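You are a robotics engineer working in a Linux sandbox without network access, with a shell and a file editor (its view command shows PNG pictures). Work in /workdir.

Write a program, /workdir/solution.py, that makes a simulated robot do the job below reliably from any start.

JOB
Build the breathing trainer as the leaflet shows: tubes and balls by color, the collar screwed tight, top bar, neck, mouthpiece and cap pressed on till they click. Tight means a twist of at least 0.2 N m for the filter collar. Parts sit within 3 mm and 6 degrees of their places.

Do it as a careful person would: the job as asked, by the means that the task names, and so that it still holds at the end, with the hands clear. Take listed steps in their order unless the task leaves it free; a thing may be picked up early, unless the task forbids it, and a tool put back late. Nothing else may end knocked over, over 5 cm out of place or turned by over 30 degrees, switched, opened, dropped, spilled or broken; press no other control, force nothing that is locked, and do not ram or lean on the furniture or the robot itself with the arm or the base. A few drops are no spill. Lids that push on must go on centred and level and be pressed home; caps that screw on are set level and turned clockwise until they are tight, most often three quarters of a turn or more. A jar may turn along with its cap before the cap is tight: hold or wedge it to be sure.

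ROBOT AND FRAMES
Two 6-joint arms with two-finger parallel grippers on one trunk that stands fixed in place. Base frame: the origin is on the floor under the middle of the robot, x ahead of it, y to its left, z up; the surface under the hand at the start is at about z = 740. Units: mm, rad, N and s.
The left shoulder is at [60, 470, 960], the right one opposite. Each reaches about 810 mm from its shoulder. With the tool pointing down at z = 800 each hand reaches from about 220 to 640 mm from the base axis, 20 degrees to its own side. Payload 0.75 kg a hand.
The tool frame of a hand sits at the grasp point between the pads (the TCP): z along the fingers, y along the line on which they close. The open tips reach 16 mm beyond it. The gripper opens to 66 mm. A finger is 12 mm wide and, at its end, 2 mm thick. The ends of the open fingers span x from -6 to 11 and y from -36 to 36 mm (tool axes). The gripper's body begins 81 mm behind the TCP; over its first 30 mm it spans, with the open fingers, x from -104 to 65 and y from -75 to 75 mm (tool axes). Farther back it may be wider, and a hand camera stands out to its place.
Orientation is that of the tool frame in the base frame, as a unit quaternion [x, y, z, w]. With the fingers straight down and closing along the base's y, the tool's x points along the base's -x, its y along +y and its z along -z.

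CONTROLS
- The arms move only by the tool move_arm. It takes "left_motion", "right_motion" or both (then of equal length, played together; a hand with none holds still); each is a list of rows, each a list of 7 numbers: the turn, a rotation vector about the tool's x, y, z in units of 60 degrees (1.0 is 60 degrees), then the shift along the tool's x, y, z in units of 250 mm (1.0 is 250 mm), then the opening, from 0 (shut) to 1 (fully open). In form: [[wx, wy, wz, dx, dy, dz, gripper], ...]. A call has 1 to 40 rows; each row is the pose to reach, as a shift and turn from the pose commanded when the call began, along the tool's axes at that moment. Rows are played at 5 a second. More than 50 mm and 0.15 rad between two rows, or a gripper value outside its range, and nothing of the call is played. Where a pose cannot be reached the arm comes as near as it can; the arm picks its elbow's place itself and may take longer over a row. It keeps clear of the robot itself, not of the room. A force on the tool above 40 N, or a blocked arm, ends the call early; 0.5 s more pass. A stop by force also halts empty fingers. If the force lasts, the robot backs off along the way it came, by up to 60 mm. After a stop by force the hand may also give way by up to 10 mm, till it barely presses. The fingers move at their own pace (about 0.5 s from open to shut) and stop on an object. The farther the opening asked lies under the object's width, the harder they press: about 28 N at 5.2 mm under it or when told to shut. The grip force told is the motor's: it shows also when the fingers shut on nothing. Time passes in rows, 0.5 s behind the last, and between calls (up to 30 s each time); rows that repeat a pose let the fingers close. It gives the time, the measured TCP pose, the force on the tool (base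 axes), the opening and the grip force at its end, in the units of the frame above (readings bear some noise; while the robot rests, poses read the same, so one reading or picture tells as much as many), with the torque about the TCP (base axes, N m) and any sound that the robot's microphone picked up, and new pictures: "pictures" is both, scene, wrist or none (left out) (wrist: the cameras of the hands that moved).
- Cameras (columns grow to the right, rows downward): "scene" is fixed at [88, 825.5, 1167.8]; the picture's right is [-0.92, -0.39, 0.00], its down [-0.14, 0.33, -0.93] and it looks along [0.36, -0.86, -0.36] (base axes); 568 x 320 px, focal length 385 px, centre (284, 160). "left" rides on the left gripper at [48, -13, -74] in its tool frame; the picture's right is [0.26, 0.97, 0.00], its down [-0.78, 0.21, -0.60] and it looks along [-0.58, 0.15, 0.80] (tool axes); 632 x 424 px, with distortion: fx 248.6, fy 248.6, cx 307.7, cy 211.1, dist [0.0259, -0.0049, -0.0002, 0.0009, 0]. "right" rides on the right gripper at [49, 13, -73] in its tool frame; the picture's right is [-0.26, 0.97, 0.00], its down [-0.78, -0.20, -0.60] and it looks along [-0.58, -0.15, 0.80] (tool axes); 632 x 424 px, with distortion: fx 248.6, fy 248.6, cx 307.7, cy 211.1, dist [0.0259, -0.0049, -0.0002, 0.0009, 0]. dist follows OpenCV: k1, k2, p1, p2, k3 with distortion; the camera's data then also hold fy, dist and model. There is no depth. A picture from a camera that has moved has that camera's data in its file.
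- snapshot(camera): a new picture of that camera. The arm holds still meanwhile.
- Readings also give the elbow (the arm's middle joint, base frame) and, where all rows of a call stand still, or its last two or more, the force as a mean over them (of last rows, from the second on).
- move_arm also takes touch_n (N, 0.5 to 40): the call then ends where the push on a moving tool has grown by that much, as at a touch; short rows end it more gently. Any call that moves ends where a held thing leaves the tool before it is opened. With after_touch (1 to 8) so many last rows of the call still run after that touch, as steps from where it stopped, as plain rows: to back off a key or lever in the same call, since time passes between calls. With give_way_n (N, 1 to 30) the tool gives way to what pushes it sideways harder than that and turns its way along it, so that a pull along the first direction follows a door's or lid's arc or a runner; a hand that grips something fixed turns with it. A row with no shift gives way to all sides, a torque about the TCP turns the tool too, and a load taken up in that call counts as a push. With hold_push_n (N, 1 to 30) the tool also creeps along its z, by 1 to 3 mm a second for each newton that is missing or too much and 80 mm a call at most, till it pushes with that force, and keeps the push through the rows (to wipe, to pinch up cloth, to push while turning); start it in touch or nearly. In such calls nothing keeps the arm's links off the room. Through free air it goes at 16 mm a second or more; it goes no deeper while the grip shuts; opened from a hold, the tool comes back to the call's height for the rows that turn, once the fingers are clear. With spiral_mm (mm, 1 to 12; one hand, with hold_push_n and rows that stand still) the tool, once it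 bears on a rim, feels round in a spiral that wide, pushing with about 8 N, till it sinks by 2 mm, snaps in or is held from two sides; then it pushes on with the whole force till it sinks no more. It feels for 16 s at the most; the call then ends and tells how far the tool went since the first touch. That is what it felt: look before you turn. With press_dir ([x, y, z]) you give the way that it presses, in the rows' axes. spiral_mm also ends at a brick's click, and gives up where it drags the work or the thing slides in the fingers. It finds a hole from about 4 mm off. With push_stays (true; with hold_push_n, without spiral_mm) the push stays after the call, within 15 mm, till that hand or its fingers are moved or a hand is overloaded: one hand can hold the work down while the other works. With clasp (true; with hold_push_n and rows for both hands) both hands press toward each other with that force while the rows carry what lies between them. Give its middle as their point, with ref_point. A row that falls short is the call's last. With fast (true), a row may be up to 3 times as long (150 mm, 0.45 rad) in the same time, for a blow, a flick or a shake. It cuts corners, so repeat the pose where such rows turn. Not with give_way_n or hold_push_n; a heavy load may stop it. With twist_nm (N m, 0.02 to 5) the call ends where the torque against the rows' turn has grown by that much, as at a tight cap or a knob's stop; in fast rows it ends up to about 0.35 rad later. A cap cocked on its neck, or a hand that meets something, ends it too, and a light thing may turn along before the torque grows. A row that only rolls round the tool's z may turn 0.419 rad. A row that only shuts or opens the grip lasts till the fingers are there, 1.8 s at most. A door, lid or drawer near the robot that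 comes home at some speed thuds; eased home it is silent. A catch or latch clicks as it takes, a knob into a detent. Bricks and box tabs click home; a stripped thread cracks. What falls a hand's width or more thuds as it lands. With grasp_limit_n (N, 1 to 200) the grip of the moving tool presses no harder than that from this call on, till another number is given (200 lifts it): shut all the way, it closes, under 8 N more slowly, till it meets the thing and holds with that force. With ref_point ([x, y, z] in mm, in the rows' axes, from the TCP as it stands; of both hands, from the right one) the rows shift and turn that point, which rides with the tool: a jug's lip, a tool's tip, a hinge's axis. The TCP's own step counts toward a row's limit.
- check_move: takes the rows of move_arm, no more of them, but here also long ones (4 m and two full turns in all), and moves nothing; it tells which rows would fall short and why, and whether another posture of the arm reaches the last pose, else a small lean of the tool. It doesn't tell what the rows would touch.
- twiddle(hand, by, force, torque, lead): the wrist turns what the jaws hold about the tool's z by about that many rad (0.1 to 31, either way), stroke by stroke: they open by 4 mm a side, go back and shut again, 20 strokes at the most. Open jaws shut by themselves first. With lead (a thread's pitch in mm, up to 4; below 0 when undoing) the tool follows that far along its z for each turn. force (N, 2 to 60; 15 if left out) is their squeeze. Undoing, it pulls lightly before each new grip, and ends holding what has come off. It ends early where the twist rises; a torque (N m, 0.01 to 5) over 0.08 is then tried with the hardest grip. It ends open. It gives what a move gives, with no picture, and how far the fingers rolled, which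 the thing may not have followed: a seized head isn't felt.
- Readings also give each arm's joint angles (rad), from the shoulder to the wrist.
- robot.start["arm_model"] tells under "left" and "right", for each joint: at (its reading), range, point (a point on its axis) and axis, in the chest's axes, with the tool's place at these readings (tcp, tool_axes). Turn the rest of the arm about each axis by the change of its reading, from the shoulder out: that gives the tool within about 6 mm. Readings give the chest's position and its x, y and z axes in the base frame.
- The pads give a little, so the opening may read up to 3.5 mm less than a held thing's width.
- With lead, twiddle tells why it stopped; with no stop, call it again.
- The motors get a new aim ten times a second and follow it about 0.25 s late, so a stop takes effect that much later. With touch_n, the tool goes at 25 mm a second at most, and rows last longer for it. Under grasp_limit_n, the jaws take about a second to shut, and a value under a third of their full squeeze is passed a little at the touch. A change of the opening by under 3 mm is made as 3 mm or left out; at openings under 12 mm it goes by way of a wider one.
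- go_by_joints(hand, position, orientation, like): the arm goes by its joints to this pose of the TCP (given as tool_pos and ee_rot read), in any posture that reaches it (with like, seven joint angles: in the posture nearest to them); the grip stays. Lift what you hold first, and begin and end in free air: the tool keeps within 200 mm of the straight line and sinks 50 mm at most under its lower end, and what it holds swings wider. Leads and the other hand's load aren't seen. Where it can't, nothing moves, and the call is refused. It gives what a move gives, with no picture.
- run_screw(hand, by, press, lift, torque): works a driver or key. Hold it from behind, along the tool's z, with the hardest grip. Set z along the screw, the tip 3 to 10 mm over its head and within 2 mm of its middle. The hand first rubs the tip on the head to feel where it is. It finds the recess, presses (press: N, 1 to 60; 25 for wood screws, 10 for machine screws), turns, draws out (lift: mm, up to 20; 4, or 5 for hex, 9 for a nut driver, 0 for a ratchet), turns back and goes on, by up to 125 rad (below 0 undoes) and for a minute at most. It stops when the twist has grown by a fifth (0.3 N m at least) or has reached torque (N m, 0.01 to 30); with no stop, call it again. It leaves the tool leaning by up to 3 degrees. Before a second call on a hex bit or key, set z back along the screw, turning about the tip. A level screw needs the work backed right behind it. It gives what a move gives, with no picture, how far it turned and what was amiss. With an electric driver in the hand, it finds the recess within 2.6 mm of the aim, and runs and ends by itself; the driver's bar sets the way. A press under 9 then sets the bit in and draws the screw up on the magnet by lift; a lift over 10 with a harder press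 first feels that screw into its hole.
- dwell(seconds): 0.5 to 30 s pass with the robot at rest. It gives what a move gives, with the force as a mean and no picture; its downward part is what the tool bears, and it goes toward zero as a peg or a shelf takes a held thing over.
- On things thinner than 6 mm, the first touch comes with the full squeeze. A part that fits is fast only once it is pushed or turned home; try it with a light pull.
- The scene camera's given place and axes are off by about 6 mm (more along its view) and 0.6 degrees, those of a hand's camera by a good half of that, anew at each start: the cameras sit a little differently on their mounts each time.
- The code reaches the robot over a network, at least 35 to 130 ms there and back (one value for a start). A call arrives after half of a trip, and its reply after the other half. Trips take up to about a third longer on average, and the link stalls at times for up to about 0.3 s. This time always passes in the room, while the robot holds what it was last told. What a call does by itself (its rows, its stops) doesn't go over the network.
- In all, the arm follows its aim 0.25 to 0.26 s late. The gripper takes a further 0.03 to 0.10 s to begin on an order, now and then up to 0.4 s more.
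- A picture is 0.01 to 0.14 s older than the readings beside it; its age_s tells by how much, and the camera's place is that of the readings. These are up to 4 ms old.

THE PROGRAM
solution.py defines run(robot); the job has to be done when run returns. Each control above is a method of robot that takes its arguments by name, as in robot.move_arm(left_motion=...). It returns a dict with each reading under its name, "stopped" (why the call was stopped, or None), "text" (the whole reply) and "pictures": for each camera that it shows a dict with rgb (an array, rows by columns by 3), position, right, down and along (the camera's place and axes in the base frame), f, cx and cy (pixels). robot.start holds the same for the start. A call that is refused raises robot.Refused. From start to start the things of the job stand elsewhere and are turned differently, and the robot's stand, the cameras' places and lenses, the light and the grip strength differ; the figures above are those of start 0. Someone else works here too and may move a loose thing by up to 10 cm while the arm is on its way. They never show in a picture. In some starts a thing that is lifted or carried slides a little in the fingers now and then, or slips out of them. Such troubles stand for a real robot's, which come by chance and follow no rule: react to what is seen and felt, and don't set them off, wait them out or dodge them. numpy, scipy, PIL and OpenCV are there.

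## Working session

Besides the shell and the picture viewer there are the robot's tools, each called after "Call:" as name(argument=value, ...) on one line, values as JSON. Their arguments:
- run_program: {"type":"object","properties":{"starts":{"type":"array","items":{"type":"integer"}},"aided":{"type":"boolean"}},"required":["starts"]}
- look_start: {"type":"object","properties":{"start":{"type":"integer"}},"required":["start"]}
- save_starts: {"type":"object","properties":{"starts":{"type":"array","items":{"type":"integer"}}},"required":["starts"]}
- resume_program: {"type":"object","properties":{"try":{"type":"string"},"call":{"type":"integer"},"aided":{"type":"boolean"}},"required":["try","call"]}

Start 0 reads:
time_s: 0.0
left_tool_pos: [403.2, 242.2, 1038.4]
left_ee_rot: [0.002, 1.0, 0.005, -0.005]
left_force: [0.3, 0.2, -0.3]
left_ft_torque: [-0.04, -0.01, -0.02]
left_opening: 66.1
left_finger_force: 0.1
left_joint angles: [0.586, 0.19, 0.0, 1.398, -0.002, 1.569, 0.583]
left_elbow: [155.9, 405.9, 1242.8]
right_tool_pos: [322.7, -143.3, 1008.0]
right_ee_rot: [-0.002, 1.0, -0.004, -0.003]
right_force: [-0.7, -1.1, -0.2]
right_ft_torque: [-0.01, 0.03, 0.0]
right_opening: 66.1
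right_finger_force: 0.1
right_joint angles: [0.894, 0.218, 0.0, 1.459, 0.0, 1.477, 0.888]
right_elbow: [137.1, -374.0, 1240.1]
chest position: [0.1, 0.0, 960.2]
chest axes: [[1.0, 0.0, 0.0], [0.0, 1.0, 0.0], [0.0, 0.0, 1.0]]
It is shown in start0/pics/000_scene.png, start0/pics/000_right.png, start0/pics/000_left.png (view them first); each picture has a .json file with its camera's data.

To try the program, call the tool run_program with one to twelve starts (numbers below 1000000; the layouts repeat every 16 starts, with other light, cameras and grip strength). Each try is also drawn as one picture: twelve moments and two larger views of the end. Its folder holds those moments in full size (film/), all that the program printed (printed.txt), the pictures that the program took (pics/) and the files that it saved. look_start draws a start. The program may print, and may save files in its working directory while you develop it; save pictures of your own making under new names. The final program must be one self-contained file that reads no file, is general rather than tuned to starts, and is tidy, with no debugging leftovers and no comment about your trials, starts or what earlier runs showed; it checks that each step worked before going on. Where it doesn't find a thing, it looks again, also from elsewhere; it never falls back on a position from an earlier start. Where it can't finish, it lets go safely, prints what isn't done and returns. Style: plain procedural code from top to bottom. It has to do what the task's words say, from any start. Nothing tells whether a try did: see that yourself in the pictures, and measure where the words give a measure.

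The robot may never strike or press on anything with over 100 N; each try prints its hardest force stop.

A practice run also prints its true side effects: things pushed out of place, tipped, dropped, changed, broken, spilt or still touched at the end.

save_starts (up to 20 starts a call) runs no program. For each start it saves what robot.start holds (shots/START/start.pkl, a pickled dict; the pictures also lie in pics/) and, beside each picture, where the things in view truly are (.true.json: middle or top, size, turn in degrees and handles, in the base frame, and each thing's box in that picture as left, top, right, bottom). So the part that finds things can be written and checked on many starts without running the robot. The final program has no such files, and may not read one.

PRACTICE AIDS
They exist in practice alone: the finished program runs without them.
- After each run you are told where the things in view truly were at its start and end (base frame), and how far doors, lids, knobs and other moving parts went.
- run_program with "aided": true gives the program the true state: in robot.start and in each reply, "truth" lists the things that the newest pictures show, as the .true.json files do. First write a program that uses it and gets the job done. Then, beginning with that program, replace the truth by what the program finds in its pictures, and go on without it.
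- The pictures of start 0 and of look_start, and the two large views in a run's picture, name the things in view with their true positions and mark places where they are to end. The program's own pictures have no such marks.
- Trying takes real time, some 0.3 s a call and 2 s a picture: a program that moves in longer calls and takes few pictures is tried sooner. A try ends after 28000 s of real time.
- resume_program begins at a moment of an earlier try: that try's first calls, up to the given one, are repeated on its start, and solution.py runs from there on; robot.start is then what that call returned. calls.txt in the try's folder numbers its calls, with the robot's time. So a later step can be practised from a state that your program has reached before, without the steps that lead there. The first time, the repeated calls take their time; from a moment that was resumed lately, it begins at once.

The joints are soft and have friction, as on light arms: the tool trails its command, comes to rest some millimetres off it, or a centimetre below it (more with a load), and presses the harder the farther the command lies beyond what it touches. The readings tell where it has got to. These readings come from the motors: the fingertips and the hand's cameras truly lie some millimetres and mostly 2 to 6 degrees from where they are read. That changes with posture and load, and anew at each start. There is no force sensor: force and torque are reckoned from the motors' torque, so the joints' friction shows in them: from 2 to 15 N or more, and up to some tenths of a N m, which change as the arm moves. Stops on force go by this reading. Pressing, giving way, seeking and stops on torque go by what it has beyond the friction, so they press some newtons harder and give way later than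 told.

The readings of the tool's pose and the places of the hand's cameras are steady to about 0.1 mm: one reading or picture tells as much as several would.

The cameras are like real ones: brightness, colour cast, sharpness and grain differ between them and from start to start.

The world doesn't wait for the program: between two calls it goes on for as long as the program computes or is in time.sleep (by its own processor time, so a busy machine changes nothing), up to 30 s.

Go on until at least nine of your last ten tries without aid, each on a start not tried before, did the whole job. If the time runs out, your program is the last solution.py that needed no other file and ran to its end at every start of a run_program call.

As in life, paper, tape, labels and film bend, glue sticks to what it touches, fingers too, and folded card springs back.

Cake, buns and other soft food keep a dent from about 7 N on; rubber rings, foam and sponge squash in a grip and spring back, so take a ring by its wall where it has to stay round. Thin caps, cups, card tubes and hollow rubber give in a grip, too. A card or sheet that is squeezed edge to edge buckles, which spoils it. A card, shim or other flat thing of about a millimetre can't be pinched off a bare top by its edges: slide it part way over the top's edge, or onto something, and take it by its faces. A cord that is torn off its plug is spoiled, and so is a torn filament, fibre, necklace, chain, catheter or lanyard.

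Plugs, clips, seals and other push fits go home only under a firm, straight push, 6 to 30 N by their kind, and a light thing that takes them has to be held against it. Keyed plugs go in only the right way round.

```bash
cd /workdir; ls -laR . | head -50; cat start0/pics/*.json; nproc; free -g; python3 -V
```

```text
.:
total 16
drwxr-xr-x  4 agent agent 4096 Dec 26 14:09 .
drwxr-xr-x 22 root  root  4096 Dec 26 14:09 ..
drwxr-xr-x  2 agent agent 4096 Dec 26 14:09 pics
drwxr-xr-x  3 agent agent 4096 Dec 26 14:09 start0

./pics:
total 8
drwxr-xr-x 2 agent agent 4096 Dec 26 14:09 .
drwxr-xr-x 4 agent agent 4096 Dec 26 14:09 ..

./start0:
total 12
drwxr-xr-x 3 agent agent 4096 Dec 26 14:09 .
drwxr-xr-x 4 agent agent 4096 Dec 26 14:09 ..
drwxr-xr-x 2 agent agent 4096 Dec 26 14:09 pics

./start0/pics:
total 1104
drwxr-xr-x 2 agent agent   4096 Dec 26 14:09 .
drwxr-xr-x 3 agent agent   4096 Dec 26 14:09 ..
-rw-r--r-- 1 agent agent    272 Jan  1  1970 000_left.json
-rw-r--r-- 1 agent agent 369763 Jan  1  1970 000_left.png
-rw-r--r-- 1 agent agent    278 Jan  1  1970 000_right.json
-rw-r--r-- 1 agent agent 390517 Jan  1  1970 000_right.png
-rw-r--r-- 1 agent agent    195 Jan  1  1970 000_scene.json
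-rw-r--r-- 1 agent agent 340378 Jan  1  1970 000_scene.png
{"position": [355.3, 229.3, 1112.5], "right": [-0.2512, 0.9679, 0.0125], "down": [0.783, 0.1956, 0.5905], "along": [0.569, 0.1581, -0.807], "f": 248.6, "cx": 307.7, "cy": 211.1, "fy": 248.6, "dist": [0.0259, -0.0049, -0.0002, 0.0009, 0], "model": "radial", "age_s": 0.024}{"position": [274.4, -129.4, 1081.3], "right": [0.2535, 0.9672, -0.0104], "down": [0.7802, -0.1981, 0.5933], "along": [0.5718, -0.1586, -0.8049], "f": 248.6, "cx": 307.7, "cy": 211.1, "fy": 248.6, "dist": [0.0259, -0.0049, -0.0002, 0.0009, 0], "model": "radial", "age_s": 0.047}{"position": [88.0, 825.5, 1167.8], "right": [-0.9202, -0.3913, 0.0], "down": [-0.1416, 0.3331, -0.9322], "along": [0.3648, -0.8579, -0.362], "f": 384.7, "cx": 284.0, "cy": 160.0, "age_s": 0.048}2
               total        used        free      shared  buff/cache   available
Mem:               3           0           3           0           0           3
Swap:              0           0           0
Python 3.13.15
```

View /workdir/start0/pics/000_scene.png

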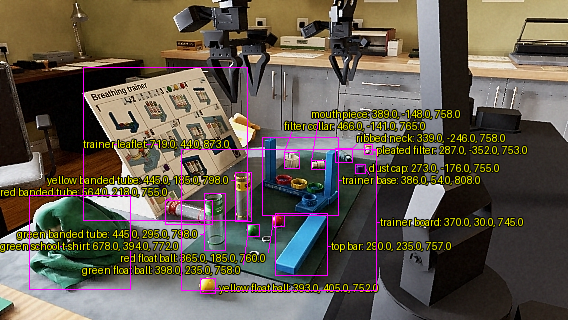

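View /workdir/start0/pics/000_right.png

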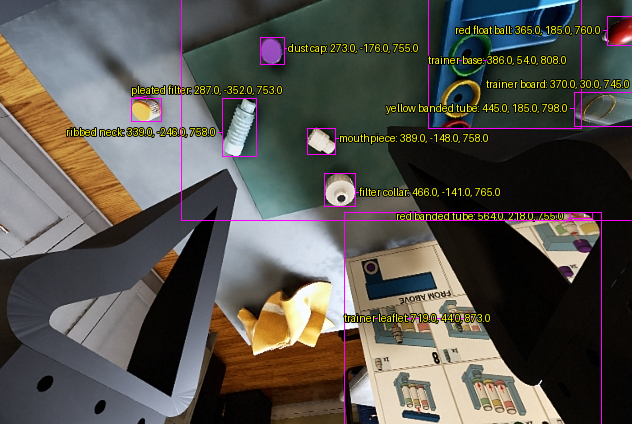

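View /workdir/start0/pics/000_left.png

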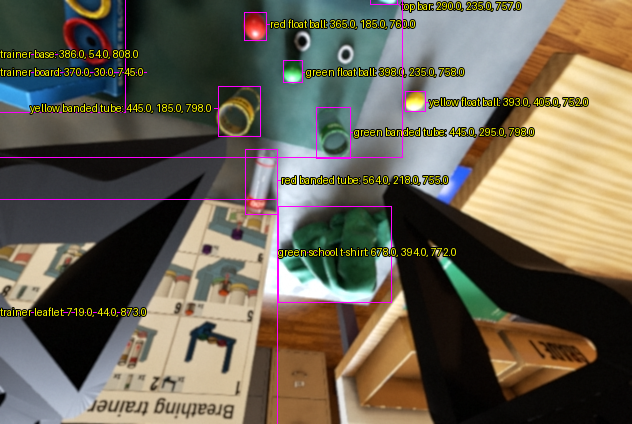

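Call:
save_starts(starts=[0,1,2,3,4,5,6,7,8,9,10,11,12,13,14,15])

```text
shots/0: start.pkl, pics/000_scene.true.json, pics/000_right.true.json, pics/000_left.true.json
shots/1: start.pkl, pics/000_scene.true.json, pics/000_right.true.json, pics/000_left.true.json
shots/2: start.pkl, pics/000_scene.true.json, pics/000_right.true.json, pics/000_left.true.json
shots/3: start.pkl, pics/000_scene.true.json, pics/000_right.true.json, pics/000_left.true.json
shots/4: start.pkl, pics/000_scene.true.json, pics/000_right.true.json, pics/000_left.true.json
shots/5: start.pkl, pics/000_scene.true.json, pics/000_right.true.json, pics/000_left.true.json
shots/6: start.pkl, pics/000_scene.true.json, pics/000_right.true.json, pics/000_left.true.json
shots/7: start.pkl, pics/000_scene.true.json, pics/000_right.true.json, pics/000_left.true.json
shots/8: start.pkl, pics/000_scene.true.json, pics/000_right.true.json, pics/000_left.true.json
shots/9: start.pkl, pics/000_scene.true.json, pics/000_right.true.json, pics/000_left.true.json
shots/10: start.pkl, pics/000_scene.true.json, pics/000_right.true.json, pics/000_left.true.json
shots/11: start.pkl, pics/000_scene.true.json, pics/000_right.true.json, pics/000_left.true.json
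shots/12: start.pkl, pics/000_scene.true.json, pics/000_right.true.json, pics/000_left.true.json
shots/13: start.pkl, pics/000_scene.true.json, pics/000_right.true.json, pics/000_left.true.json
shots/14: start.pkl, pics/000_scene.true.json, pics/000_right.true.json, pics/000_left.true.json
shots/15: start.pkl, pics/000_scene.true.json, pics/000_right.true.json, pics/000_left.true.json
```

```bash
cd /workdir; ls -la shots/0 shots/0/pics; for f in shots/0/pics/*.true.json; do echo $f; cat $f; echo; done; python3 -c "
import pickle
s=pickle.load(open('shots/0/start.pkl','rb'))
for k,v in s.items():
    if k=='pictures':
        for c,p in v.items(): print(c,{a:(b if a!='rgb' else b.shape) for a,b in p.items()})
    else: print(k,repr(v))
"; pip list 2>/dev/null
```

```text
shots/0:
total 2120
drwxr-xr-x  3 agent agent    4096 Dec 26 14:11 .
drwxr-xr-x 18 agent agent    4096 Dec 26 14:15 ..
drwxr-xr-x  2 agent agent    4096 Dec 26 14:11 pics
-rw-r--r--  1 agent agent 2157955 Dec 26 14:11 start.pkl

shots/0/pics:
total 1108
drwxr-xr-x 2 agent agent   4096 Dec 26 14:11 .
drwxr-xr-x 3 agent agent   4096 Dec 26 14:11 ..
-rw-r--r-- 1 agent agent    272 Jan  1  1970 000_left.json
-rw-r--r-- 1 agent agent 364550 Jan  1  1970 000_left.png
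-rw-r--r-- 1 agent agent   2851 Jan  1  1970 000_left.true.json
-rw-r--r-- 1 agent agent    278 Jan  1  1970 000_right.json
-rw-r--r-- 1 agent agent 391700 Jan  1  1970 000_right.png
-rw-r--r-- 1 agent agent   2853 Jan  1  1970 000_right.true.json
-rw-r--r-- 1 agent agent    195 Jan  1  1970 000_scene.json
-rw-r--r-- 1 agent agent 337253 Jan  1  1970 000_scene.png
-rw-r--r-- 1 agent agent   3004 Jan  1  1970 000_scene.true.json
shots/0/pics/000_left.true.json
{"time_s": 0.0, "things": [{"name": "trainer base", "centre": [386.0, 54.0, 808.0], "size": [190.0, 116.0, 125.0], "yaw": 171.0, "tilt": 0, "foot_top_z": [746.0, 871.0], "box": [-10, -7, 125, 112]}, {"name": "red banded tube", "centre": [564.0, 218.0, 755.0], "size": [31.0, 31.0, 104.0], "yaw": 87.0, "tilt": 90, "foot_top_z": [736.0, 774.0], "box": [245, 149, 277, 214]}, {"name": "red float ball", "centre": [365.0, 185.0, 760.0], "size": [24.0, 24.0, 24.0], "yaw": -90.0, "tilt": 0, "foot_top_z": [748.0, 772.0], "box": [244, 12, 266, 40]}, {"name": "yellow banded tube", "centre": [445.0, 185.0, 798.0], "size": [31.0, 31.0, 104.0], "yaw": -90.0, "tilt": 0, "foot_top_z": [746.0, 850.0], "box": [218, 86, 260, 136]}, {"name": "yellow float ball", "centre": [393.0, 405.0, 752.0], "size": [24.0, 24.0, 24.0], "yaw": -176.0, "tilt": 0, "foot_top_z": [740.0, 764.0], "box": [405, 91, 425, 111]}, {"name": "green banded tube", "centre": [445.0, 295.0, 798.0], "size": [31.0, 31.0, 104.0], "yaw": -90.0, "tilt": 0, "foot_top_z": [746.0, 850.0], "box": [316, 107, 350, 158]}, {"name": "green float ball", "centre": [398.0, 235.0, 758.0], "size": [24.0, 24.0, 24.0], "yaw": -90.0, "tilt": 0, "foot_top_z": [746.0, 770.0], "box": [283, 60, 302, 82]}, {"name": "pleated filter", "centre": [287.0, -352.0, 753.0], "size": [23.0, 23.0, 26.0],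 "yaw": -55.0, "tilt": 0, "foot_top_z": [740.0, 766.0]}, {"name": "top bar", "centre": [290.0, 235.0, 757.0], "size": [186.0, 38.0, 23.0], "yaw": -90.0, "tilt": 0, "foot_top_z": [746.0, 769.0], "box": [370, -4, 397, 4]}, {"name": "filter collar", "centre": [466.0, -141.0, 765.0], "size": [43.0, 42.0, 38.0], "yaw": -19.0, "tilt": 0, "foot_top_z": [746.0, 784.0]}, {"name": "ribbed neck", "centre": [339.0, -246.0, 758.0], "size": [25.0, 24.0, 72.0], "yaw": -135.0, "tilt": 90, "foot_top_z": [746.0, 770.0]}, {"name": "mouthpiece", "centre": [389.0, -148.0, 758.0], "size": [24.0, 23.0, 35.0], "yaw": 130.0, "tilt": 90, "foot_top_z": [746.0, 769.0]}, {"name": "dust cap", "centre": [273.0, -176.0, 755.0], "size": [24.0, 23.0, 19.0], "yaw": -147.0, "tilt": 0, "foot_top_z": [746.0, 765.0]}, {"name": "trainer board", "centre": [370.0, 30.0, 745.0], "size": [620.0, 250.0, 10.0], "yaw": -90.0, "tilt": 0, "foot_top_z": [740.0, 750.0], "box": [-18, -7, 402, 157]}, {"name": "green school t-shirt", "centre": [678.0, 394.0, 772.0], "corners": [[577.0, 445.0, 744.0], [725.0, 277.0, 748.0], [777.0, 350.0, 742.0], [607.0, 494.0, 743.0]], "top_z": 851.0, "own_corners": [[599.0, 390.0, 741.0], [671.0, 398.0, 741.0], [727.0, 296.0, 741.0], [623.0, 471.0, 741.0]], "lies_open": 0.2, "neck": [762.0, 371.0, 745.0], "box": [278, 206, 391, 302]}, {"name": "trainer leaflet", "centre": [719.0, 44.0, 873.0], "size": [420.0, 193.0, 265.0], "yaw": -90.0, "tilt": 0, "foot_top_z": [740.0, 1005.0], "box": [-16, 199, 277, 429]}]}
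shots/0/pics/000_right.true.json
{"time_s": 0.0, "things": [{"name": "trainer base", "centre": [386.0, 54.0, 808.0], "size": [190.0, 116.0, 125.0], "yaw": 171.0, "tilt": 0, "foot_top_z": [746.0, 871.0], "box": [428, -7, 581, 128]}, {"name": "red banded tube", "centre": [564.0, 218.0, 755.0], "size": [31.0, 31.0, 104.0], "yaw": 87.0, "tilt": 90, "foot_top_z": [736.0, 774.0], "box": [570, 212, 592, 218]}, {"name": "red float ball", "centre": [365.0, 185.0, 760.0], "size": [24.0, 24.0, 24.0], "yaw": -90.0, "tilt": 0, "foot_top_z": [748.0, 772.0], "box": [607, 16, 636, 45]}, {"name": "yellow banded tube", "centre": [445.0, 185.0, 798.0], "size": [31.0, 31.0, 104.0], "yaw": -90.0, "tilt": 0, "foot_top_z": [746.0, 850.0], "box": [574, 92, 635, 126]}, {"name": "yellow float ball", "centre": [393.0, 405.0, 752.0], "size": [24.0, 24.0, 24.0], "yaw": -176.0, "tilt": 0, "foot_top_z": [740.0, 764.0]}, {"name": "green banded tube", "centre": [445.0, 295.0, 798.0], "size": [31.0, 31.0, 104.0], "yaw": -90.0, "tilt": 0, "foot_top_z": [746.0, 850.0]}, {"name": "green float ball", "centre": [398.0, 235.0, 758.0], "size": [24.0, 24.0, 24.0], "yaw": -90.0, "tilt": 0, "foot_top_z": [746.0, 770.0]}, {"name": "pleated filter", "centre": [287.0, -352.0, 753.0], "size": [23.0, 23.0, 26.0], "yaw": -55.0, "tilt": 0, "foot_top_z": [740.0, 766.0], "box": [131, 98, 161, 121]}, {"name": "top bar", "centre": [290.0, 235.0, 757.0], "size": [186.0, 38.0, 23.0], "yaw": -90.0, "tilt": 0, "foot_top_z": [746.0, 769.0]}, {"name": "filter collar", "centre": [466.0, -141.0, 765.0], "size": [43.0, 42.0, 38.0], "yaw": -19.0, "tilt": 0, "foot_top_z": [746.0, 784.0], "box": [324, 173, 355, 206]}, {"name": "ribbed neck", "centre": [339.0, -246.0, 758.0], "size": [25.0, 24.0, 72.0], "yaw": -135.0, "tilt": 90, "foot_top_z":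 [746.0, 770.0], "box": [222, 98, 256, 156]}, {"name": "mouthpiece", "centre": [389.0, -148.0, 758.0], "size": [24.0, 23.0, 35.0], "yaw": 130.0, "tilt": 90, "foot_top_z": [746.0, 769.0], "box": [307, 128, 335, 154]}, {"name": "dust cap", "centre": [273.0, -176.0, 755.0], "size": [24.0, 23.0, 19.0], "yaw": -147.0, "tilt": 0, "foot_top_z": [746.0, 765.0], "box": [260, 37, 284, 64]}, {"name": "trainer board", "centre": [370.0, 30.0, 745.0], "size": [620.0, 250.0, 10.0], "yaw": -90.0, "tilt": 0, "foot_top_z": [740.0, 750.0], "box": [181, -8, 636, 220]}, {"name": "green school t-shirt", "centre": [678.0, 394.0, 772.0], "corners": [[577.0, 445.0, 744.0], [725.0, 277.0, 748.0], [777.0, 350.0, 742.0], [607.0, 494.0, 743.0]], "top_z": 851.0, "own_corners": [[599.0, 390.0, 741.0], [671.0, 398.0, 741.0], [727.0, 296.0, 741.0], [623.0, 471.0, 741.0]], "lies_open": 0.2, "neck": [762.0, 371.0, 745.0]}, {"name": "trainer leaflet", "centre": [719.0, 44.0, 873.0], "size": [420.0, 193.0, 265.0], "yaw": -90.0, "tilt": 0, "foot_top_z": [740.0, 1005.0], "box": [344, 212, 601, 429]}]}
shots/0/pics/000_scene.true.json
{"time_s": 0.0, "things": [{"name": "trainer base", "centre": [386.0, 54.0, 808.0], "size": [190.0, 116.0, 125.0], "yaw": 171.0, "tilt": 0, "foot_top_z": [746.0, 871.0], "box": [262, 137, 338, 215]}, {"name": "red banded tube", "centre": [564.0, 218.0, 755.0], "size": [31.0, 31.0, 104.0], "yaw": 87.0, "tilt": 90, "foot_top_z": [736.0, 774.0], "box": [165, 200, 212, 224]}, {"name": "red float ball", "centre": [365.0, 185.0, 760.0], "size": [24.0, 24.0, 24.0], "yaw": -90.0, "tilt": 0, "foot_top_z": [748.0, 772.0], "box": [272, 215, 284, 226]}, {"name": "yellow banded tube", "centre": [445.0, 185.0, 798.0], "size": [31.0, 31.0, 104.0], "yaw": -90.0, "tilt": 0, "foot_top_z": [746.0,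 850.0], "box": [235, 172, 251, 221]}, {"name": "yellow float ball", "centre": [393.0, 405.0, 752.0], "size": [24.0, 24.0, 24.0], "yaw": -176.0, "tilt": 0, "foot_top_z": [740.0, 764.0], "box": [200, 278, 215, 293]}, {"name": "green banded tube", "centre": [445.0, 295.0, 798.0], "size": [31.0, 31.0, 104.0], "yaw": -90.0, "tilt": 0, "foot_top_z": [746.0, 850.0], "box": [204, 193, 225, 250]}, {"name": "green float ball", "centre": [398.0, 235.0, 758.0], "size": [24.0, 24.0, 24.0], "yaw": -90.0, "tilt": 0, "foot_top_z": [746.0, 770.0], "box": [247, 224, 259, 236]}, {"name": "pleated filter", "centre": [287.0, -352.0, 753.0], "size": [23.0, 23.0, 26.0], "yaw": -55.0, "tilt": 0, "foot_top_z": [740.0, 766.0], "box": [364, 144, 372, 154]}, {"name": "top bar", "centre": [290.0, 235.0, 757.0], "size": [186.0, 38.0, 23.0], "yaw": -90.0, "tilt": 0, "foot_top_z": [746.0, 769.0], "box": [275, 213, 327, 275]}, {"name": "filter collar", "centre": [466.0, -141.0, 765.0], "size": [43.0, 42.0, 38.0], "yaw": -19.0, "tilt": 0, "foot_top_z": [746.0, 784.0], "box": [284, 152, 299, 168]}, {"name": "ribbed neck", "centre": [339.0, -246.0, 758.0], "size": [25.0, 24.0, 72.0], "yaw": -135.0, "tilt": 90, "foot_top_z": [746.0, 770.0], "box": [335, 148, 352, 162]}, {"name": "mouthpiece", "centre": [389.0, -148.0, 758.0], "size": [24.0, 23.0, 35.0], "yaw": 130.0, "tilt": 90, "foot_top_z": [746.0, 769.0], "box": [311, 160, 325, 169]}, {"name": "dust cap", "centre": [273.0, -176.0, 755.0], "size": [24.0, 23.0, 19.0], "yaw": -147.0, "tilt": 0, "foot_top_z": [746.0, 765.0], "box": [355, 164, 365, 173]}, {"name": "trainer board", "centre": [370.0, 30.0, 745.0], "size": [620.0, 250.0, 10.0], "yaw": -90.0, "tilt": 0, "foot_top_z": [740.0, 750.0], "box": [181, 149, 376, 290]}, {"name": "green school t-shirt",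 "centre": [678.0, 394.0, 772.0], "corners": [[577.0, 445.0, 744.0], [725.0, 277.0, 748.0], [777.0, 350.0, 742.0], [607.0, 494.0, 743.0]], "top_z": 851.0, "own_corners": [[599.0, 390.0, 741.0], [671.0, 398.0, 741.0], [727.0, 296.0, 741.0], [623.0, 471.0, 741.0]], "lies_open": 0.2, "neck": [762.0, 371.0, 745.0], "box": [29, 195, 130, 289]}, {"name": "trainer leaflet", "centre": [719.0, 44.0, 873.0], "size": [420.0, 193.0, 265.0], "yaw": -90.0, "tilt": 0, "foot_top_z": [740.0, 1005.0], "box": [83, 67, 247, 220]}]}
stopped None
text 'time_s: 0.0\nleft_tool_pos: [403.2, 242.2, 1038.4]\nleft_ee_rot: [0.002, 1.0, 0.005, -0.005]\nleft_force: [0.3, 0.2, -0.3]\nleft_ft_torque: [-0.04, -0.01, -0.02]\nleft_opening: 66.1\nleft_finger_force: 0.1\nleft_joint angles: [0.586, 0.19, 0.0, 1.398, -0.002, 1.569, 0.583]\nleft_elbow: [155.9, 405.9, 1242.8]\nright_tool_pos: [322.7, -143.3, 1008.0]\nright_ee_rot: [-0.002, 1.0, -0.004, -0.003]\nright_force: [-0.7, -1.1, -0.2]\nright_ft_torque: [-0.01, 0.03, 0.0]\nright_opening: 66.1\nright_finger_force: 0.1\nright_joint angles: [0.894, 0.218, 0.0, 1.459, 0.0, 1.477, 0.888]\nright_elbow: [137.1, -374.0, 1240.1]\nchest position: [0.1, 0.0, 960.2]\nchest axes: [[1.0, 0.0, 0.0], [0.0, 1.0, 0.0], [0.0, 0.0, 1.0]]'
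time_s 0.0
left_tool_pos [403.2, 242.2, 1038.4]
left_ee_rot [0.002, 1.0, 0.005, -0.005]
left_force [0.3, 0.2, -0.3]
left_ft_torque [-0.04, -0.01, -0.02]
left_opening 66.1
left_finger_force 0.1
left_joint angles [0.586, 0.19, 0.0, 1.398, -0.002, 1.569, 0.583]
left_elbow [155.9, 405.9, 1242.8]
right_tool_pos [322.7, -143.3, 1008.0]
right_ee_rot [-0.002, 1.0, -0.004, -0.003]
right_force [-0.7, -1.1, -0.2]
right_ft_torque [-0.01, 0.03, 0.0]
right_opening 66.1
right_finger_force 0.1
right_joint angles [0.894, 0.218, 0.0, 1.459, 0.0, 1.477, 0.888]
right_elbow [137.1, -374.0, 1240.1]
chest position [0.1, 0.0, 960.2]
chest axes [[1.0, 0.0, 0.0], [0.0, 1.0, 0.0], [0.0, 0.0, 1.0]]
scene {'position': array([  88. ,  825.5, 1167.8]), 'right': array([-0.9202, -0.3913,  0.    ]), 'down': array([-0.1416,  0.3331, -0.9322]), 'along': array([ 0.3648, -0.8579, -0.362 ]), 'f': 384.7, 'cx': 284.0, 'cy': 160.0, 'age_s': 0.048, 'rgb': (320, 568, 3)}
right {'position': array([ 274.4, -129.4, 1081.3]), 'right': array([ 0.2535,  0.9672, -0.0104]), 'down': array([ 0.7802, -0.1981,  0.5933]), 'along': array([ 0.5718, -0.1586, -0.8049]), 'f': 248.6, 'cx': 307.7, 'cy': 211.1, 'fy': 248.6, 'dist': array([ 0.0259, -0.0049, -0.0002,  0.0009,  0.    ]), 'model': 'radial', 'age_s': 0.047, 'rgb': (424, 632, 3)}
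left {'position': array([ 355.3,  229.3, 1112.5]), 'right': array([-0.2512,  0.9679,  0.0125]), 'down': array([0.783 , 0.1956, 0.5905]), 'along': array([ 0.569 ,  0.1581, -0.807 ]), 'f': 248.6, 'cx': 307.7, 'cy': 211.1, 'fy': 248.6, 'dist': array([ 0.0259, -0.0049, -0.0002,  0.0009,  0.    ]), 'model': 'radial', 'age_s': 0.024, 'rgb': (424, 632, 3)}
arm_model {'left': {'at': [0.58678, 0.19007, 0.0, 1.39801, -0.0014, 1.56888, 0.58259], 'range': [[-3.05433, 3.05433], [-1.81514, 1.22173], [0.0, 0.0], [0.03491, 3.10669], [-3.05433, 3.05433], [-1.8326, 2.19911], [-3.05433, 3.05433]], 'point': [[60.0, 470.0, -48.1], [60.0, 470.0, 0.0], [60.0, 470.0, 0.0], [155.9, 406.2, 283.3], [322.4, 295.5, 279.9], [405.7, 240.2, 278.2], [404.4, 241.2, 173.4]], 'axis': [[0.0, 0.0, -1.0], [0.5537, 0.8327, 0.0], [0.0, 0.0, 0.0], [0.5537, 0.8327, 0.0], [-0.8326, 0.5536, 0.0173], [0.5537, 0.8327, 0.0014], [0.012, -0.0097, 0.9999]], 'slides': [False, False, False, False, False, False, False], 'tcp': [403.3, 242.1, 78.4], 'tool_axes': [[-0.9999, 0.0034, 0.0113], [0.0035, 0.9999, 0.0097], [-0.0112, 0.0097, -0.9999]]}, 'right': {'at': [0.89343, 0.21904, 0.0, 1.4591, 0.00052, 1.47637, 0.88855], 'range': [[-3.05433, 3.05433], [-1.81514, 1.22173], [0.0, 0.0], [0.03491, 3.10669], [-3.05433, 3.05433], [-1.8326, 2.19911], [-3.05433, 3.05433]], 'point': [[60.0, -470.0, -48.0], [60.0, -470.0, 0.0], [60.0, -470.0, 0.0], [137.3, -373.9, 279.9], [261.9, -219.0, 258.5], [324.2, -141.5, 247.8], [323.3, -142.5, 143.1]], 'axis': [[0.0, 0.0, 1.0], [-0.7792, 0.6267, 0.0], [0.0, 0.0, 0.0], [-0.7792, 0.6267, 0.0], [0.6232, 0.7747, -0.107], [-0.7792, 0.6268, 0.0006], [-0.0085, -0.0096, -0.9999]], 'slides': [False, False, False, False, False, False, False], 'tcp': [322.6, -143.4, 48.1], 'tool_axes': [[-1.0, -0.0039, 0.0077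], [-0.004, 0.9999, -0.0096], [-0.0077, -0.0096, -0.9999]]}}
```

```bash
cd /workdir; mkdir -p v; python3 -c "
import cv2,numpy as np
ims=[cv2.imread(f'shots/{i}/pics/000_scene.png') for i in range(16)]
for k in range(2):
    a=ims[k*8:k*8+8]+[np.zeros_like(ims[0])]
    cv2.imwrite(f'v/scenes{k}.png',np.vstack([np.hstack(a[r*3:r*3+3]) for r in range(3)]))
"
```

```text
(no output)
```

View /workdir/v/scenes0.png

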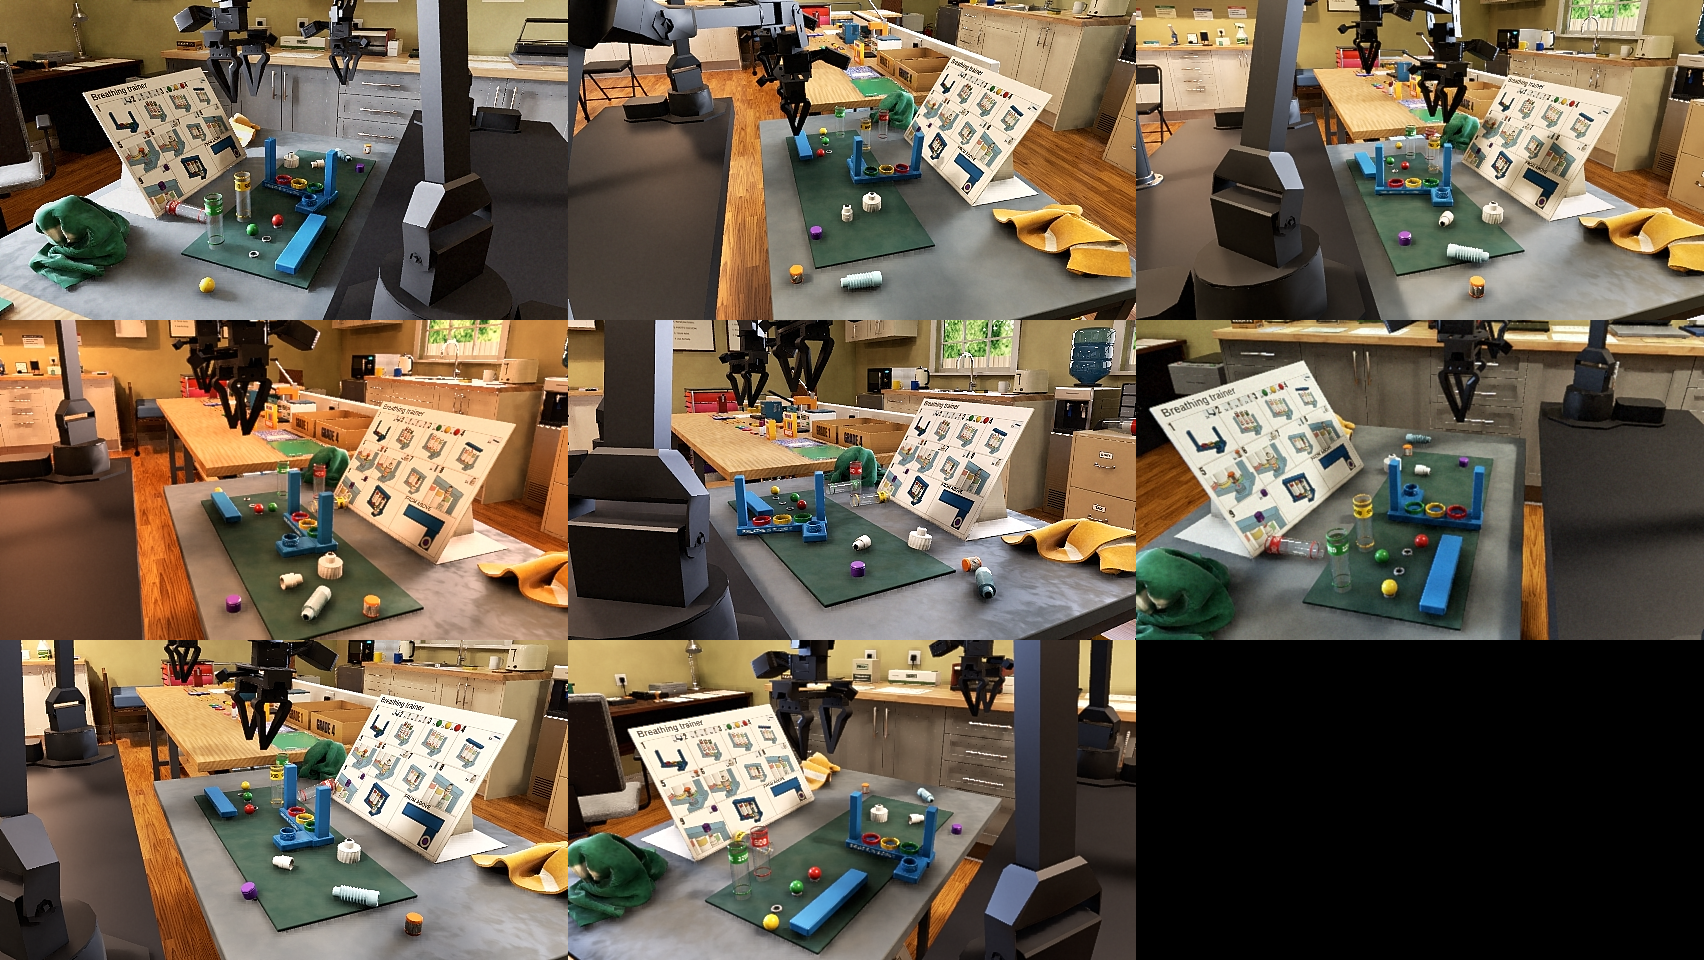

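View /workdir/v/scenes1.png

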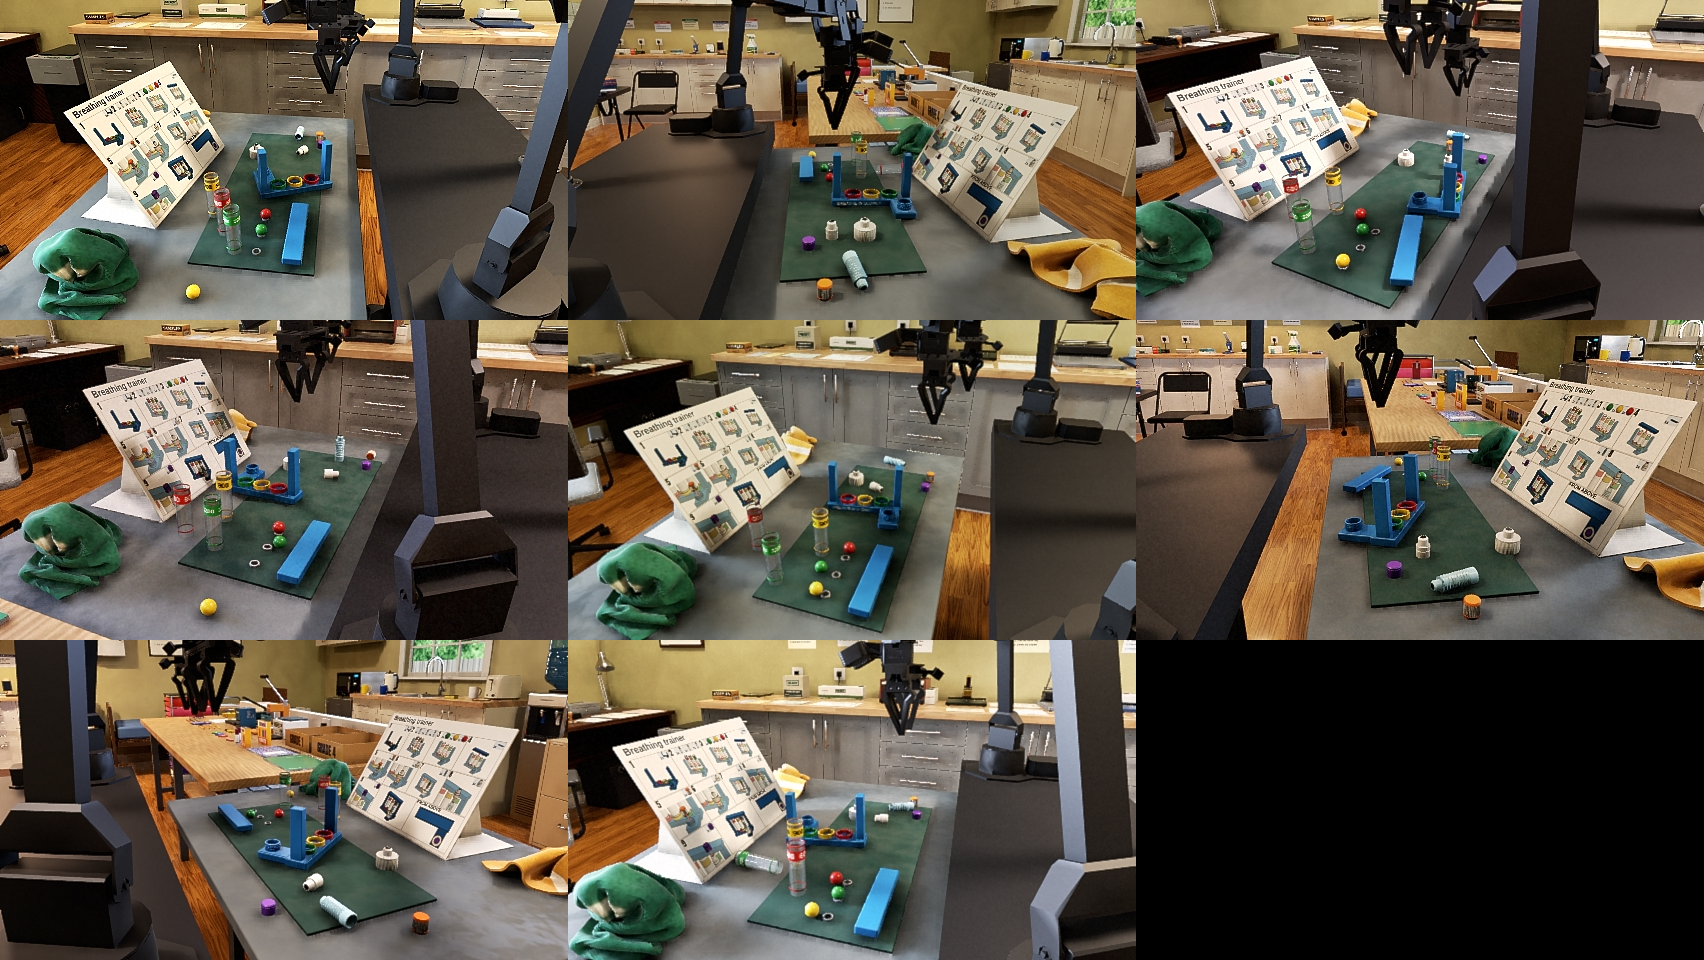

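```bash
cd /workdir; cat > lib0.py <<'EOF'
import numpy as np, cv2, pickle, time
from scipy.spatial.transform import Rotation as Rot
def pose(r,h):
    return np.array(r[h+'_tool_pos'],float), Rot.from_quat(r[h+'_ee_rot']).as_matrix()
def down(yaw=0,pitch=0):
    # tool down; tool x along -x at yaw 0; pitch tilts the fingers forward
    R0=np.array([[-1,0,0],[0,1,0],[0,0,-1.]])
    return Rot.from_euler('z',yaw,degrees=True).as_matrix()@Rot.from_euler('y',-pitch,degrees=True).as_matrix()@R0
EOF
cat > solution.py <<'EOF'
import numpy as np, cv2, pickle, time
from scipy.spatial.transform import Rotation as Rot
def down(yaw=0,pitch=0):
    R0=np.array([[-1,0,0],[0,1,0],[0,0,-1.]])
    return Rot.from_euler('z',yaw,degrees=True).as_matrix()@Rot.from_euler('y',-pitch,degrees=True).as_matrix()@R0
def run(robot):
    s=robot.start
    print([k for k in s], dir(robot))
    cmd={h:(np.array(s[h+'_tool_pos'],float),Rot.from_quat(s[h+'_ee_rot']).as_matrix()) for h in('left','right')}
    def go(h,p,R,g=1.0,**k):
        p0,R0=cmd[h]
        d=R0.T@(np.array(p)-p0); w=Rot.from_matrix(R0.T@R).as_rotvec()
        n=int(max(np.linalg.norm(d)/35,np.linalg.norm(w)/0.12))+1
        rows=[list(w*(i+1)/n/(np.pi/3))+list(d*(i+1)/n/250)+[g] for i in range(n)]
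        rows+= [rows[-1]]*2
        t=time.time()
        r=robot.move_arm(**{h+'_motion':rows},**k)
        cmd[h]=(np.array(p,float),R)
        print('go',h,p,time.time()-t); print(r['text'])
        return r
    go('left',[400,300,1050],down(0,0))
    go('right',[470,-60,1000],down(0,15),pictures='wrist')
    go('right',[560,-50,990],down(0,15),pictures='wrist')
    go('right',[560,60,990],down(0,15),pictures='wrist')
    go('right',[560,160,990],down(0,15),pictures='wrist')
    go('right',[590,160,930],down(0,15),pictures='wrist')
    go('right',[590,60,930],down(0,15),pictures='wrist')
    go('right',[590,-50,930],down(0,15),pictures='wrist')
    go('right',[400,-200,1000],down(0,0),pictures='wrist')
    r=robot.snapshot(camera='right'); print(r.keys(), r['text'])
EOF
```

```text
(no output)
```

Call:
run_program(starts=[0], aided=true)

```text
start 0: the program ran to its end; ended at 14 s after 10 calls; force stops 0; side effects: none; picture: runs/002_start0/film.png
truly, at the start (base frame, mm): trainer base middle [386.0, 54.0, 808.0], turned 171.0 degrees; red banded tube middle [564.0, 218.0, 755.0], turned 87.0 degrees; red float ball middle [365.0, 185.0, 760.0], turned -90.0 degrees; yellow banded tube middle [445.0, 185.0, 798.0], turned -90.0 degrees; yellow float ball middle [393.0, 405.0, 752.0], turned -176.0 degrees; green banded tube middle [445.0, 295.0, 798.0], turned -90.0 degrees; green float ball middle [398.0, 235.0, 758.0], turned -90.0 degrees; pleated filter middle [287.0, -352.0, 753.0], turned -55.0 degrees; top bar middle [290.0, 235.0, 757.0], turned -90.0 degrees; filter collar middle [466.0, -141.0, 765.0], turned -19.0 degrees; ribbed neck middle [339.0, -246.0, 758.0], turned -135.0 degrees; mouthpiece middle [389.0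, -148.0, 758.0], turned 130.0 degrees; dust cap middle [273.0, -176.0, 755.0], turned -147.0 degrees; trainer board middle [370.0, 30.0, 745.0], turned -90.0 degrees; green school t-shirt middle [678.0, 394.0, 772.0], its own corners (two of the hem, then the upper outer ends) [[599.0, 390.0, 741.0], [671.0, 398.0, 741.0], [727.0, 296.0, 741.0], [623.0, 471.0, 741.0]], the middle of its top edge [762.0, 371.0, 745.0], 20% lying open; trainer leaflet middle [719.0, 44.0, 873.0], turned -90.0 degrees
truly, at the end (base frame, mm): trainer base middle [386.0, 54.0, 808.0], turned 171.0 degrees; red banded tube middle [564.0, 218.0, 755.0], turned 87.0 degrees; red float ball middle [365.0, 185.0, 760.0], turned -90.0 degrees; yellow banded tube middle [445.0, 185.0, 798.0], turned -90.0 degrees; yellow float ball middle [393.0, 405.0, 752.0], turned -176.0 degrees; green banded tube middle [445.0, 295.0, 798.0], turned -90.0 degrees; green float ball middle [398.0, 235.0, 758.0], turned -90.0 degrees; pleated filter middle [287.0, -352.0, 753.0], turned -55.0 degrees; top bar middle [290.0, 235.0, 757.0], turned -90.0 degrees; filter collar middle [466.0, -141.0, 765.0], turned -19.0 degrees; ribbed neck middle [339.0, -246.0, 758.0], turned -135.0 degrees; mouthpiece middle [389.0, -148.0, 758.0], turned 130.0 degrees; dust cap middle [273.0, -176.0, 755.0], turned -147.0 degrees; green school t-shirt middle [678.0, 394.0, 772.0], its own corners (two of the hem, then the upper outer ends) [[599.0, 390.0, 741.0], [671.0, 398.0, 741.0], [727.0, 296.0, 741.0], [623.0, 471.0, 741.0]], the middle of its top edge [762.0, 371.0, 745.0], 20% lying open; trainer board middle [370.0, 30.0, 745.0], turned -90.0 degrees

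left_ft_torque: [0.13, 0.11, 0.0]
left_opening: 66.1
left_finger_force: 0.0
left_joint angles: [0.466, 0.079, 0.0, 1.52, 0.0, 1.557, 0.468]
left_elbow: [134.0, 432.9, 1254.1]
right_tool_pos: [519.2, -158.6, 924.7]
right_ee_rot: [0.002, 0.993, -0.007, 0.12]
right_force: [9.6, 7.7, -0.2]
right_mean force: [8.86, 6.73, -0.37]
right_ft_torque: [-0.16, 0.09, -0.04]
right_opening: 66.1
right_finger_force: 0.1
right_joint angles: [0.651, 0.618, 0.0, 1.126, -0.166, 1.218, 0.7]
right_elbow: [237.1, -335.1, 1169.9]
right joints allow a turn about the tool's z of: [2.269, -3.665]
chest position: [0.1, 0.0, 960.2]
chest axes: [[1.0, 0.0, 0.0], [0.0, 1.0, 0.0], [0.0, 0.0, 1.0]]
go right [590, -50, 930] 3.114553451538086
time_s: 11.0
left_tool_pos: [399.7, 299.4, 1046.0]
left_ee_rot: [-0.002, 1.0, 0.003, -0.006]
left_force: [5.0, -2.4, 0.3]
left_mean force: [4.9, -2.37, 1.13]
left_ft_torque: [0.13, 0.1, 0.01]
left_opening: 66.1
left_finger_force: 0.1
left_joint angles: [0.466, 0.079, 0.0, 1.522, 0.0, 1.557, 0.468]
left_elbow: [134.0, 432.9, 1254.1]
right_tool_pos: [517.7, -267.0, 927.7]
right_ee_rot: [0.002, 0.993, -0.002, 0.119]
right_force: [7.9, 4.3, -0.2]
right_mean force: [8.08, 3.8, -0.37]
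right_ft_torque: [-0.15, 0.11, -0.02]
right_opening: 66.1
right_finger_force: 0.1
right_joint angles: [0.461, 0.403, 0.0, 1.477, -0.127, 1.054, 0.517]
right_elbow: [213.9, -392.8, 1212.9]
right joints allow a turn about the tool's z of: [2.443, -3.491]
chest position: [0.1, 0.0, 960.2]
chest axes: [[1.0, 0.0, 0.0], [0.0, 1.0, 0.0], [0.0, 0.0, 1.0]]
go right [400, -200, 1000] 4.474943161010742
time_s: 13.6
left_tool_pos: [399.6, 299.4, 1046.2]
left_ee_rot: [-0.002, 1.0, 0.003, -0.006]
left_force: [3.8, -2.9, 0.6]
left_mean force: [4.25, -2.44, 1.01]
left_ft_torque: [0.04, 0.03, -0.02]
left_opening: 66.1
left_finger_force: 0.0
left_joint angles: [0.466, 0.079, 0.0, 1.522, 0.0, 1.555, 0.468]
left_elbow: [134.0, 432.9, 1254.1]
right_tool_pos: [329.6, -416.0, 1005.0]
right_ee_rot: [-0.002, 1.0, 0.004, -0.003]
right_force: [6.3, 1.3, -0.1]
right_mean force: [4.72, 1.06, 0.65]
right_ft_torque: [-0.06, -0.19, 0.04]
right_opening: 66.1
right_finger_force: 0.1
right_joint angles: [0.19, -0.255, 0.0, 2.03, 0.009, 1.372, 0.185]
right_elbow: [42.0, -472.9, 1265.0]
right joints allow a turn about the tool's z of: [2.793, -3.142]
chest position: [0.1, 0.0, 960.2]
chest axes: [[1.0, 0.0, 0.0], [0.0, 1.0, 0.0], [0.0, 0.0, 1.0]]
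dict_keys(['stopped', 'text', 'taken', 'truth', 'pictures']) taken
```

```bash
cd /workdir; ls runs/002_start0 runs/002_start0/*/; cat runs/002_start0/calls.txt; grep -v -E "^(left_|chest)" runs/002_start0/printed.txt | head -90
```

```text
runs/002_start0:
calls.txt
film
film.png
pics
printed.txt
solution.py

runs/002_start0/film/:
00_0s.png
01_0s.png
02_5s.png
03_5s.png
04_5s.png
05_5s.png
06_11s.png
07_11s.png
08_11s.png
09_11s.png
10_14s.png
11_14s.png

runs/002_start0/pics/:
000_left.json
000_left.png
000_right.json
000_right.png
000_scene.json
000_scene.png
002_right.json
002_right.png
003_right.json
003_right.png
004_right.json
004_right.png
006_right.json
006_right.png
007_right.json
007_right.png
008_right.json
008_right.png
009_right.json
009_right.png
011_right.json
011_right.png
012_right.json
012_right.png
1 1.4 s move_arm
2 3.4 s move_arm
3 4.2 s move_arm
4 5.0 s move_arm
5 5.9 s move_arm
6 7.3 s move_arm
7 9.2 s move_arm
8 11.0 s move_arm
9 13.6 s move_arm
10 13.7 s snapshot
['stopped', 'text', 'time_s', 'left_tool_pos', 'left_ee_rot', 'left_force', 'left_ft_torque', 'left_opening', 'left_finger_force', 'left_joint angles', 'left_elbow', 'right_tool_pos', 'right_ee_rot', 'right_force', 'right_ft_torque', 'right_opening', 'right_finger_force', 'right_joint angles', 'right_elbow', 'chest position', 'chest axes', 'truth', 'pictures', 'arm_model'] ['Refused', '__class__', '__delattr__', '__dict__', '__dir__', '__doc__', '__eq__', '__firstlineno__', '__format__', '__ge__', '__getattr__', '__getattribute__', '__getstate__', '__gt__', '__hash__', '__init__', '__init_subclass__', '__le__', '__lt__', '__module__', '__ne__', '__new__', '__reduce__', '__reduce_ex__', '__repr__', '__setattr__', '__sizeof__', '__static_attributes__', '__str__', '__subclasshook__', '__weakref__',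 '_answer', '_n', 'start']
go left [400, 300, 1050] 1.7091176509857178
time_s: 1.4
right_tool_pos: [322.7, -143.3, 1007.9]
right_ee_rot: [-0.002, 1.0, -0.005, -0.003]
right_force: [-0.2, 0.2, 0.2]
right_mean force: [0.23, 0.29, 0.25]
right_ft_torque: [0.01, 0.06, 0.0]
right_opening: 66.1
right_finger_force: 0.2
right_joint angles: [0.894, 0.218, 0.0, 1.459, 0.0, 1.477, 0.888]
right_elbow: [137.1, -374.0, 1240.1]
left joints allow a turn about the tool's z of: [3.491, -2.443]
go right [470, -60, 1000] 3.6025519371032715
time_s: 3.4
right_tool_pos: [468.7, -57.6, 1001.0]
right_ee_rot: [0.001, 0.992, 0.002, 0.129]
right_force: [-8.6, -9.7, -4.3]
right_mean force: [-6.81, -7.98, -3.26]
right_ft_torque: [0.18, -0.03, 0.03]
right_opening: 66.1
right_finger_force: 0.1
right_joint angles: [0.855, 0.771, 0.0, 0.597, -0.192, 1.6, 0.834]
right_elbow: [224.8, -279.8, 1134.1]
right joints allow a turn about the tool's z of: [2.094, -3.84]
go right [560, -50, 990] 2.077322244644165
time_s: 4.2
right_tool_pos: [488.0, -57.9, 997.5]
right_ee_rot: [0.002, 0.992, 0.001, 0.129]
right_force: [-5.4, -6.9, -1.2]
right_ft_torque: [0.13, -0.09, -0.02]
right_opening: 66.1
right_finger_force: 0.0
right_joint angles: [0.829, 0.913, 0.0, 0.339, -0.192, 1.712, 0.791]
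right_elbow: [244.8, -268.1, 1096.0]
right hand out of reach, approached as far as the arm can: row 1 (row 1: the arm is stretched; short by 12.0 mm and 0.0 rad)
right joints allow a turn about the tool's z of: [2.269, -3.84]
go right [560, 60, 990] 2.061995029449463
time_s: 5.0
right_tool_pos: [488.8, -56.8, 997.4]
right_ee_rot: [0.002, 0.992, 0.002, 0.129]
right_force: [-3.4, -4.2, -0.6]
right_ft_torque: [0.13, -0.07, 0.03]
right_opening: 66.1
right_finger_force: 0.0
right_joint angles: [0.829, 0.949, 0.0, 0.265, -0.192, 1.745, 0.784]
right_elbow: [248.1, -263.9, 1086.0]
right hand out of reach, approached as far as the arm can: row 1 (row 1: the arm is stretched; short by 26.0 mm and 0.0 rad)
right joints allow a turn about the tool's z of: [2.269, -3.84]
go right [560, 160, 990] 2.1853415966033936
time_s: 5.9
right_tool_pos: [488.7, -56.8, 997.3]
right_ee_rot: [0.002, 0.992, 0.002, 0.129]
right_force: [-3.3, -3.2, -1.3]
right_ft_torque: [0.15, -0.06, 0.06]
right_opening: 66.1
right_finger_force: 0.1
right_joint angles: [0.829, 0.953, 0.0, 0.26, -0.192, 1.749, 0.784]
right_elbow: [248.1, -264.0, 1085.1]
right hand out of reach, approached as far as the arm can: row 1 (row 1: the arm is stretched; short by 33.0 mm and 0.0 rad)
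right joints allow a turn about the tool's z of: [2.269, -3.84]
go right [590, 160, 930] 2.6793112754821777
time_s: 7.3
right_tool_pos: [518.3, -56.7, 937.1]
right_ee_rot: [0.003, 0.992, -0.002, 0.129]
right_force: [-4.1, -3.8, 0.6]
right_mean force: [-4.16, -4.04, 0.2]
right_ft_torque: [-0.03, -0.08, -0.02]
right_opening: 66.1
right_finger_force: 0.1
right_joint angles: [0.794, 1.052, 0.0, 0.272, -0.185, 1.637, 0.768]
right_elbow: [263.1, -263.0, 1056.9]
right joints allow a turn about the tool's z of: [2.269, -3.665]
go right [590, 60, 930] 3.2380645275115967
time_s: 9.2
right_tool_pos: [519.2, -158.6, 924.7]
right_ee_rot: [0.002, 0.993, -0.007, 0.12]
right_force: [9.6, 7.7, -0.2]
right_mean force: [8.86, 6.73, -0.37]
right_ft_torque: [-0.16, 0.09, -0.04]
right_opening: 66.1
right_finger_force: 0.1
right_joint angles: [0.651, 0.618, 0.0, 1.126, -0.166, 1.218, 0.7]
right_elbow: [237.1, -335.1, 1169.9]
right joints allow a turn about the tool's z of: [2.269, -3.665]
go right [590, -50, 930] 3.114553451538086
time_s: 11.0
right_tool_pos: [517.7, -267.0, 927.7]
right_ee_rot: [0.002, 0.993, -0.002, 0.119]
right_force: [7.9, 4.3, -0.2]
```

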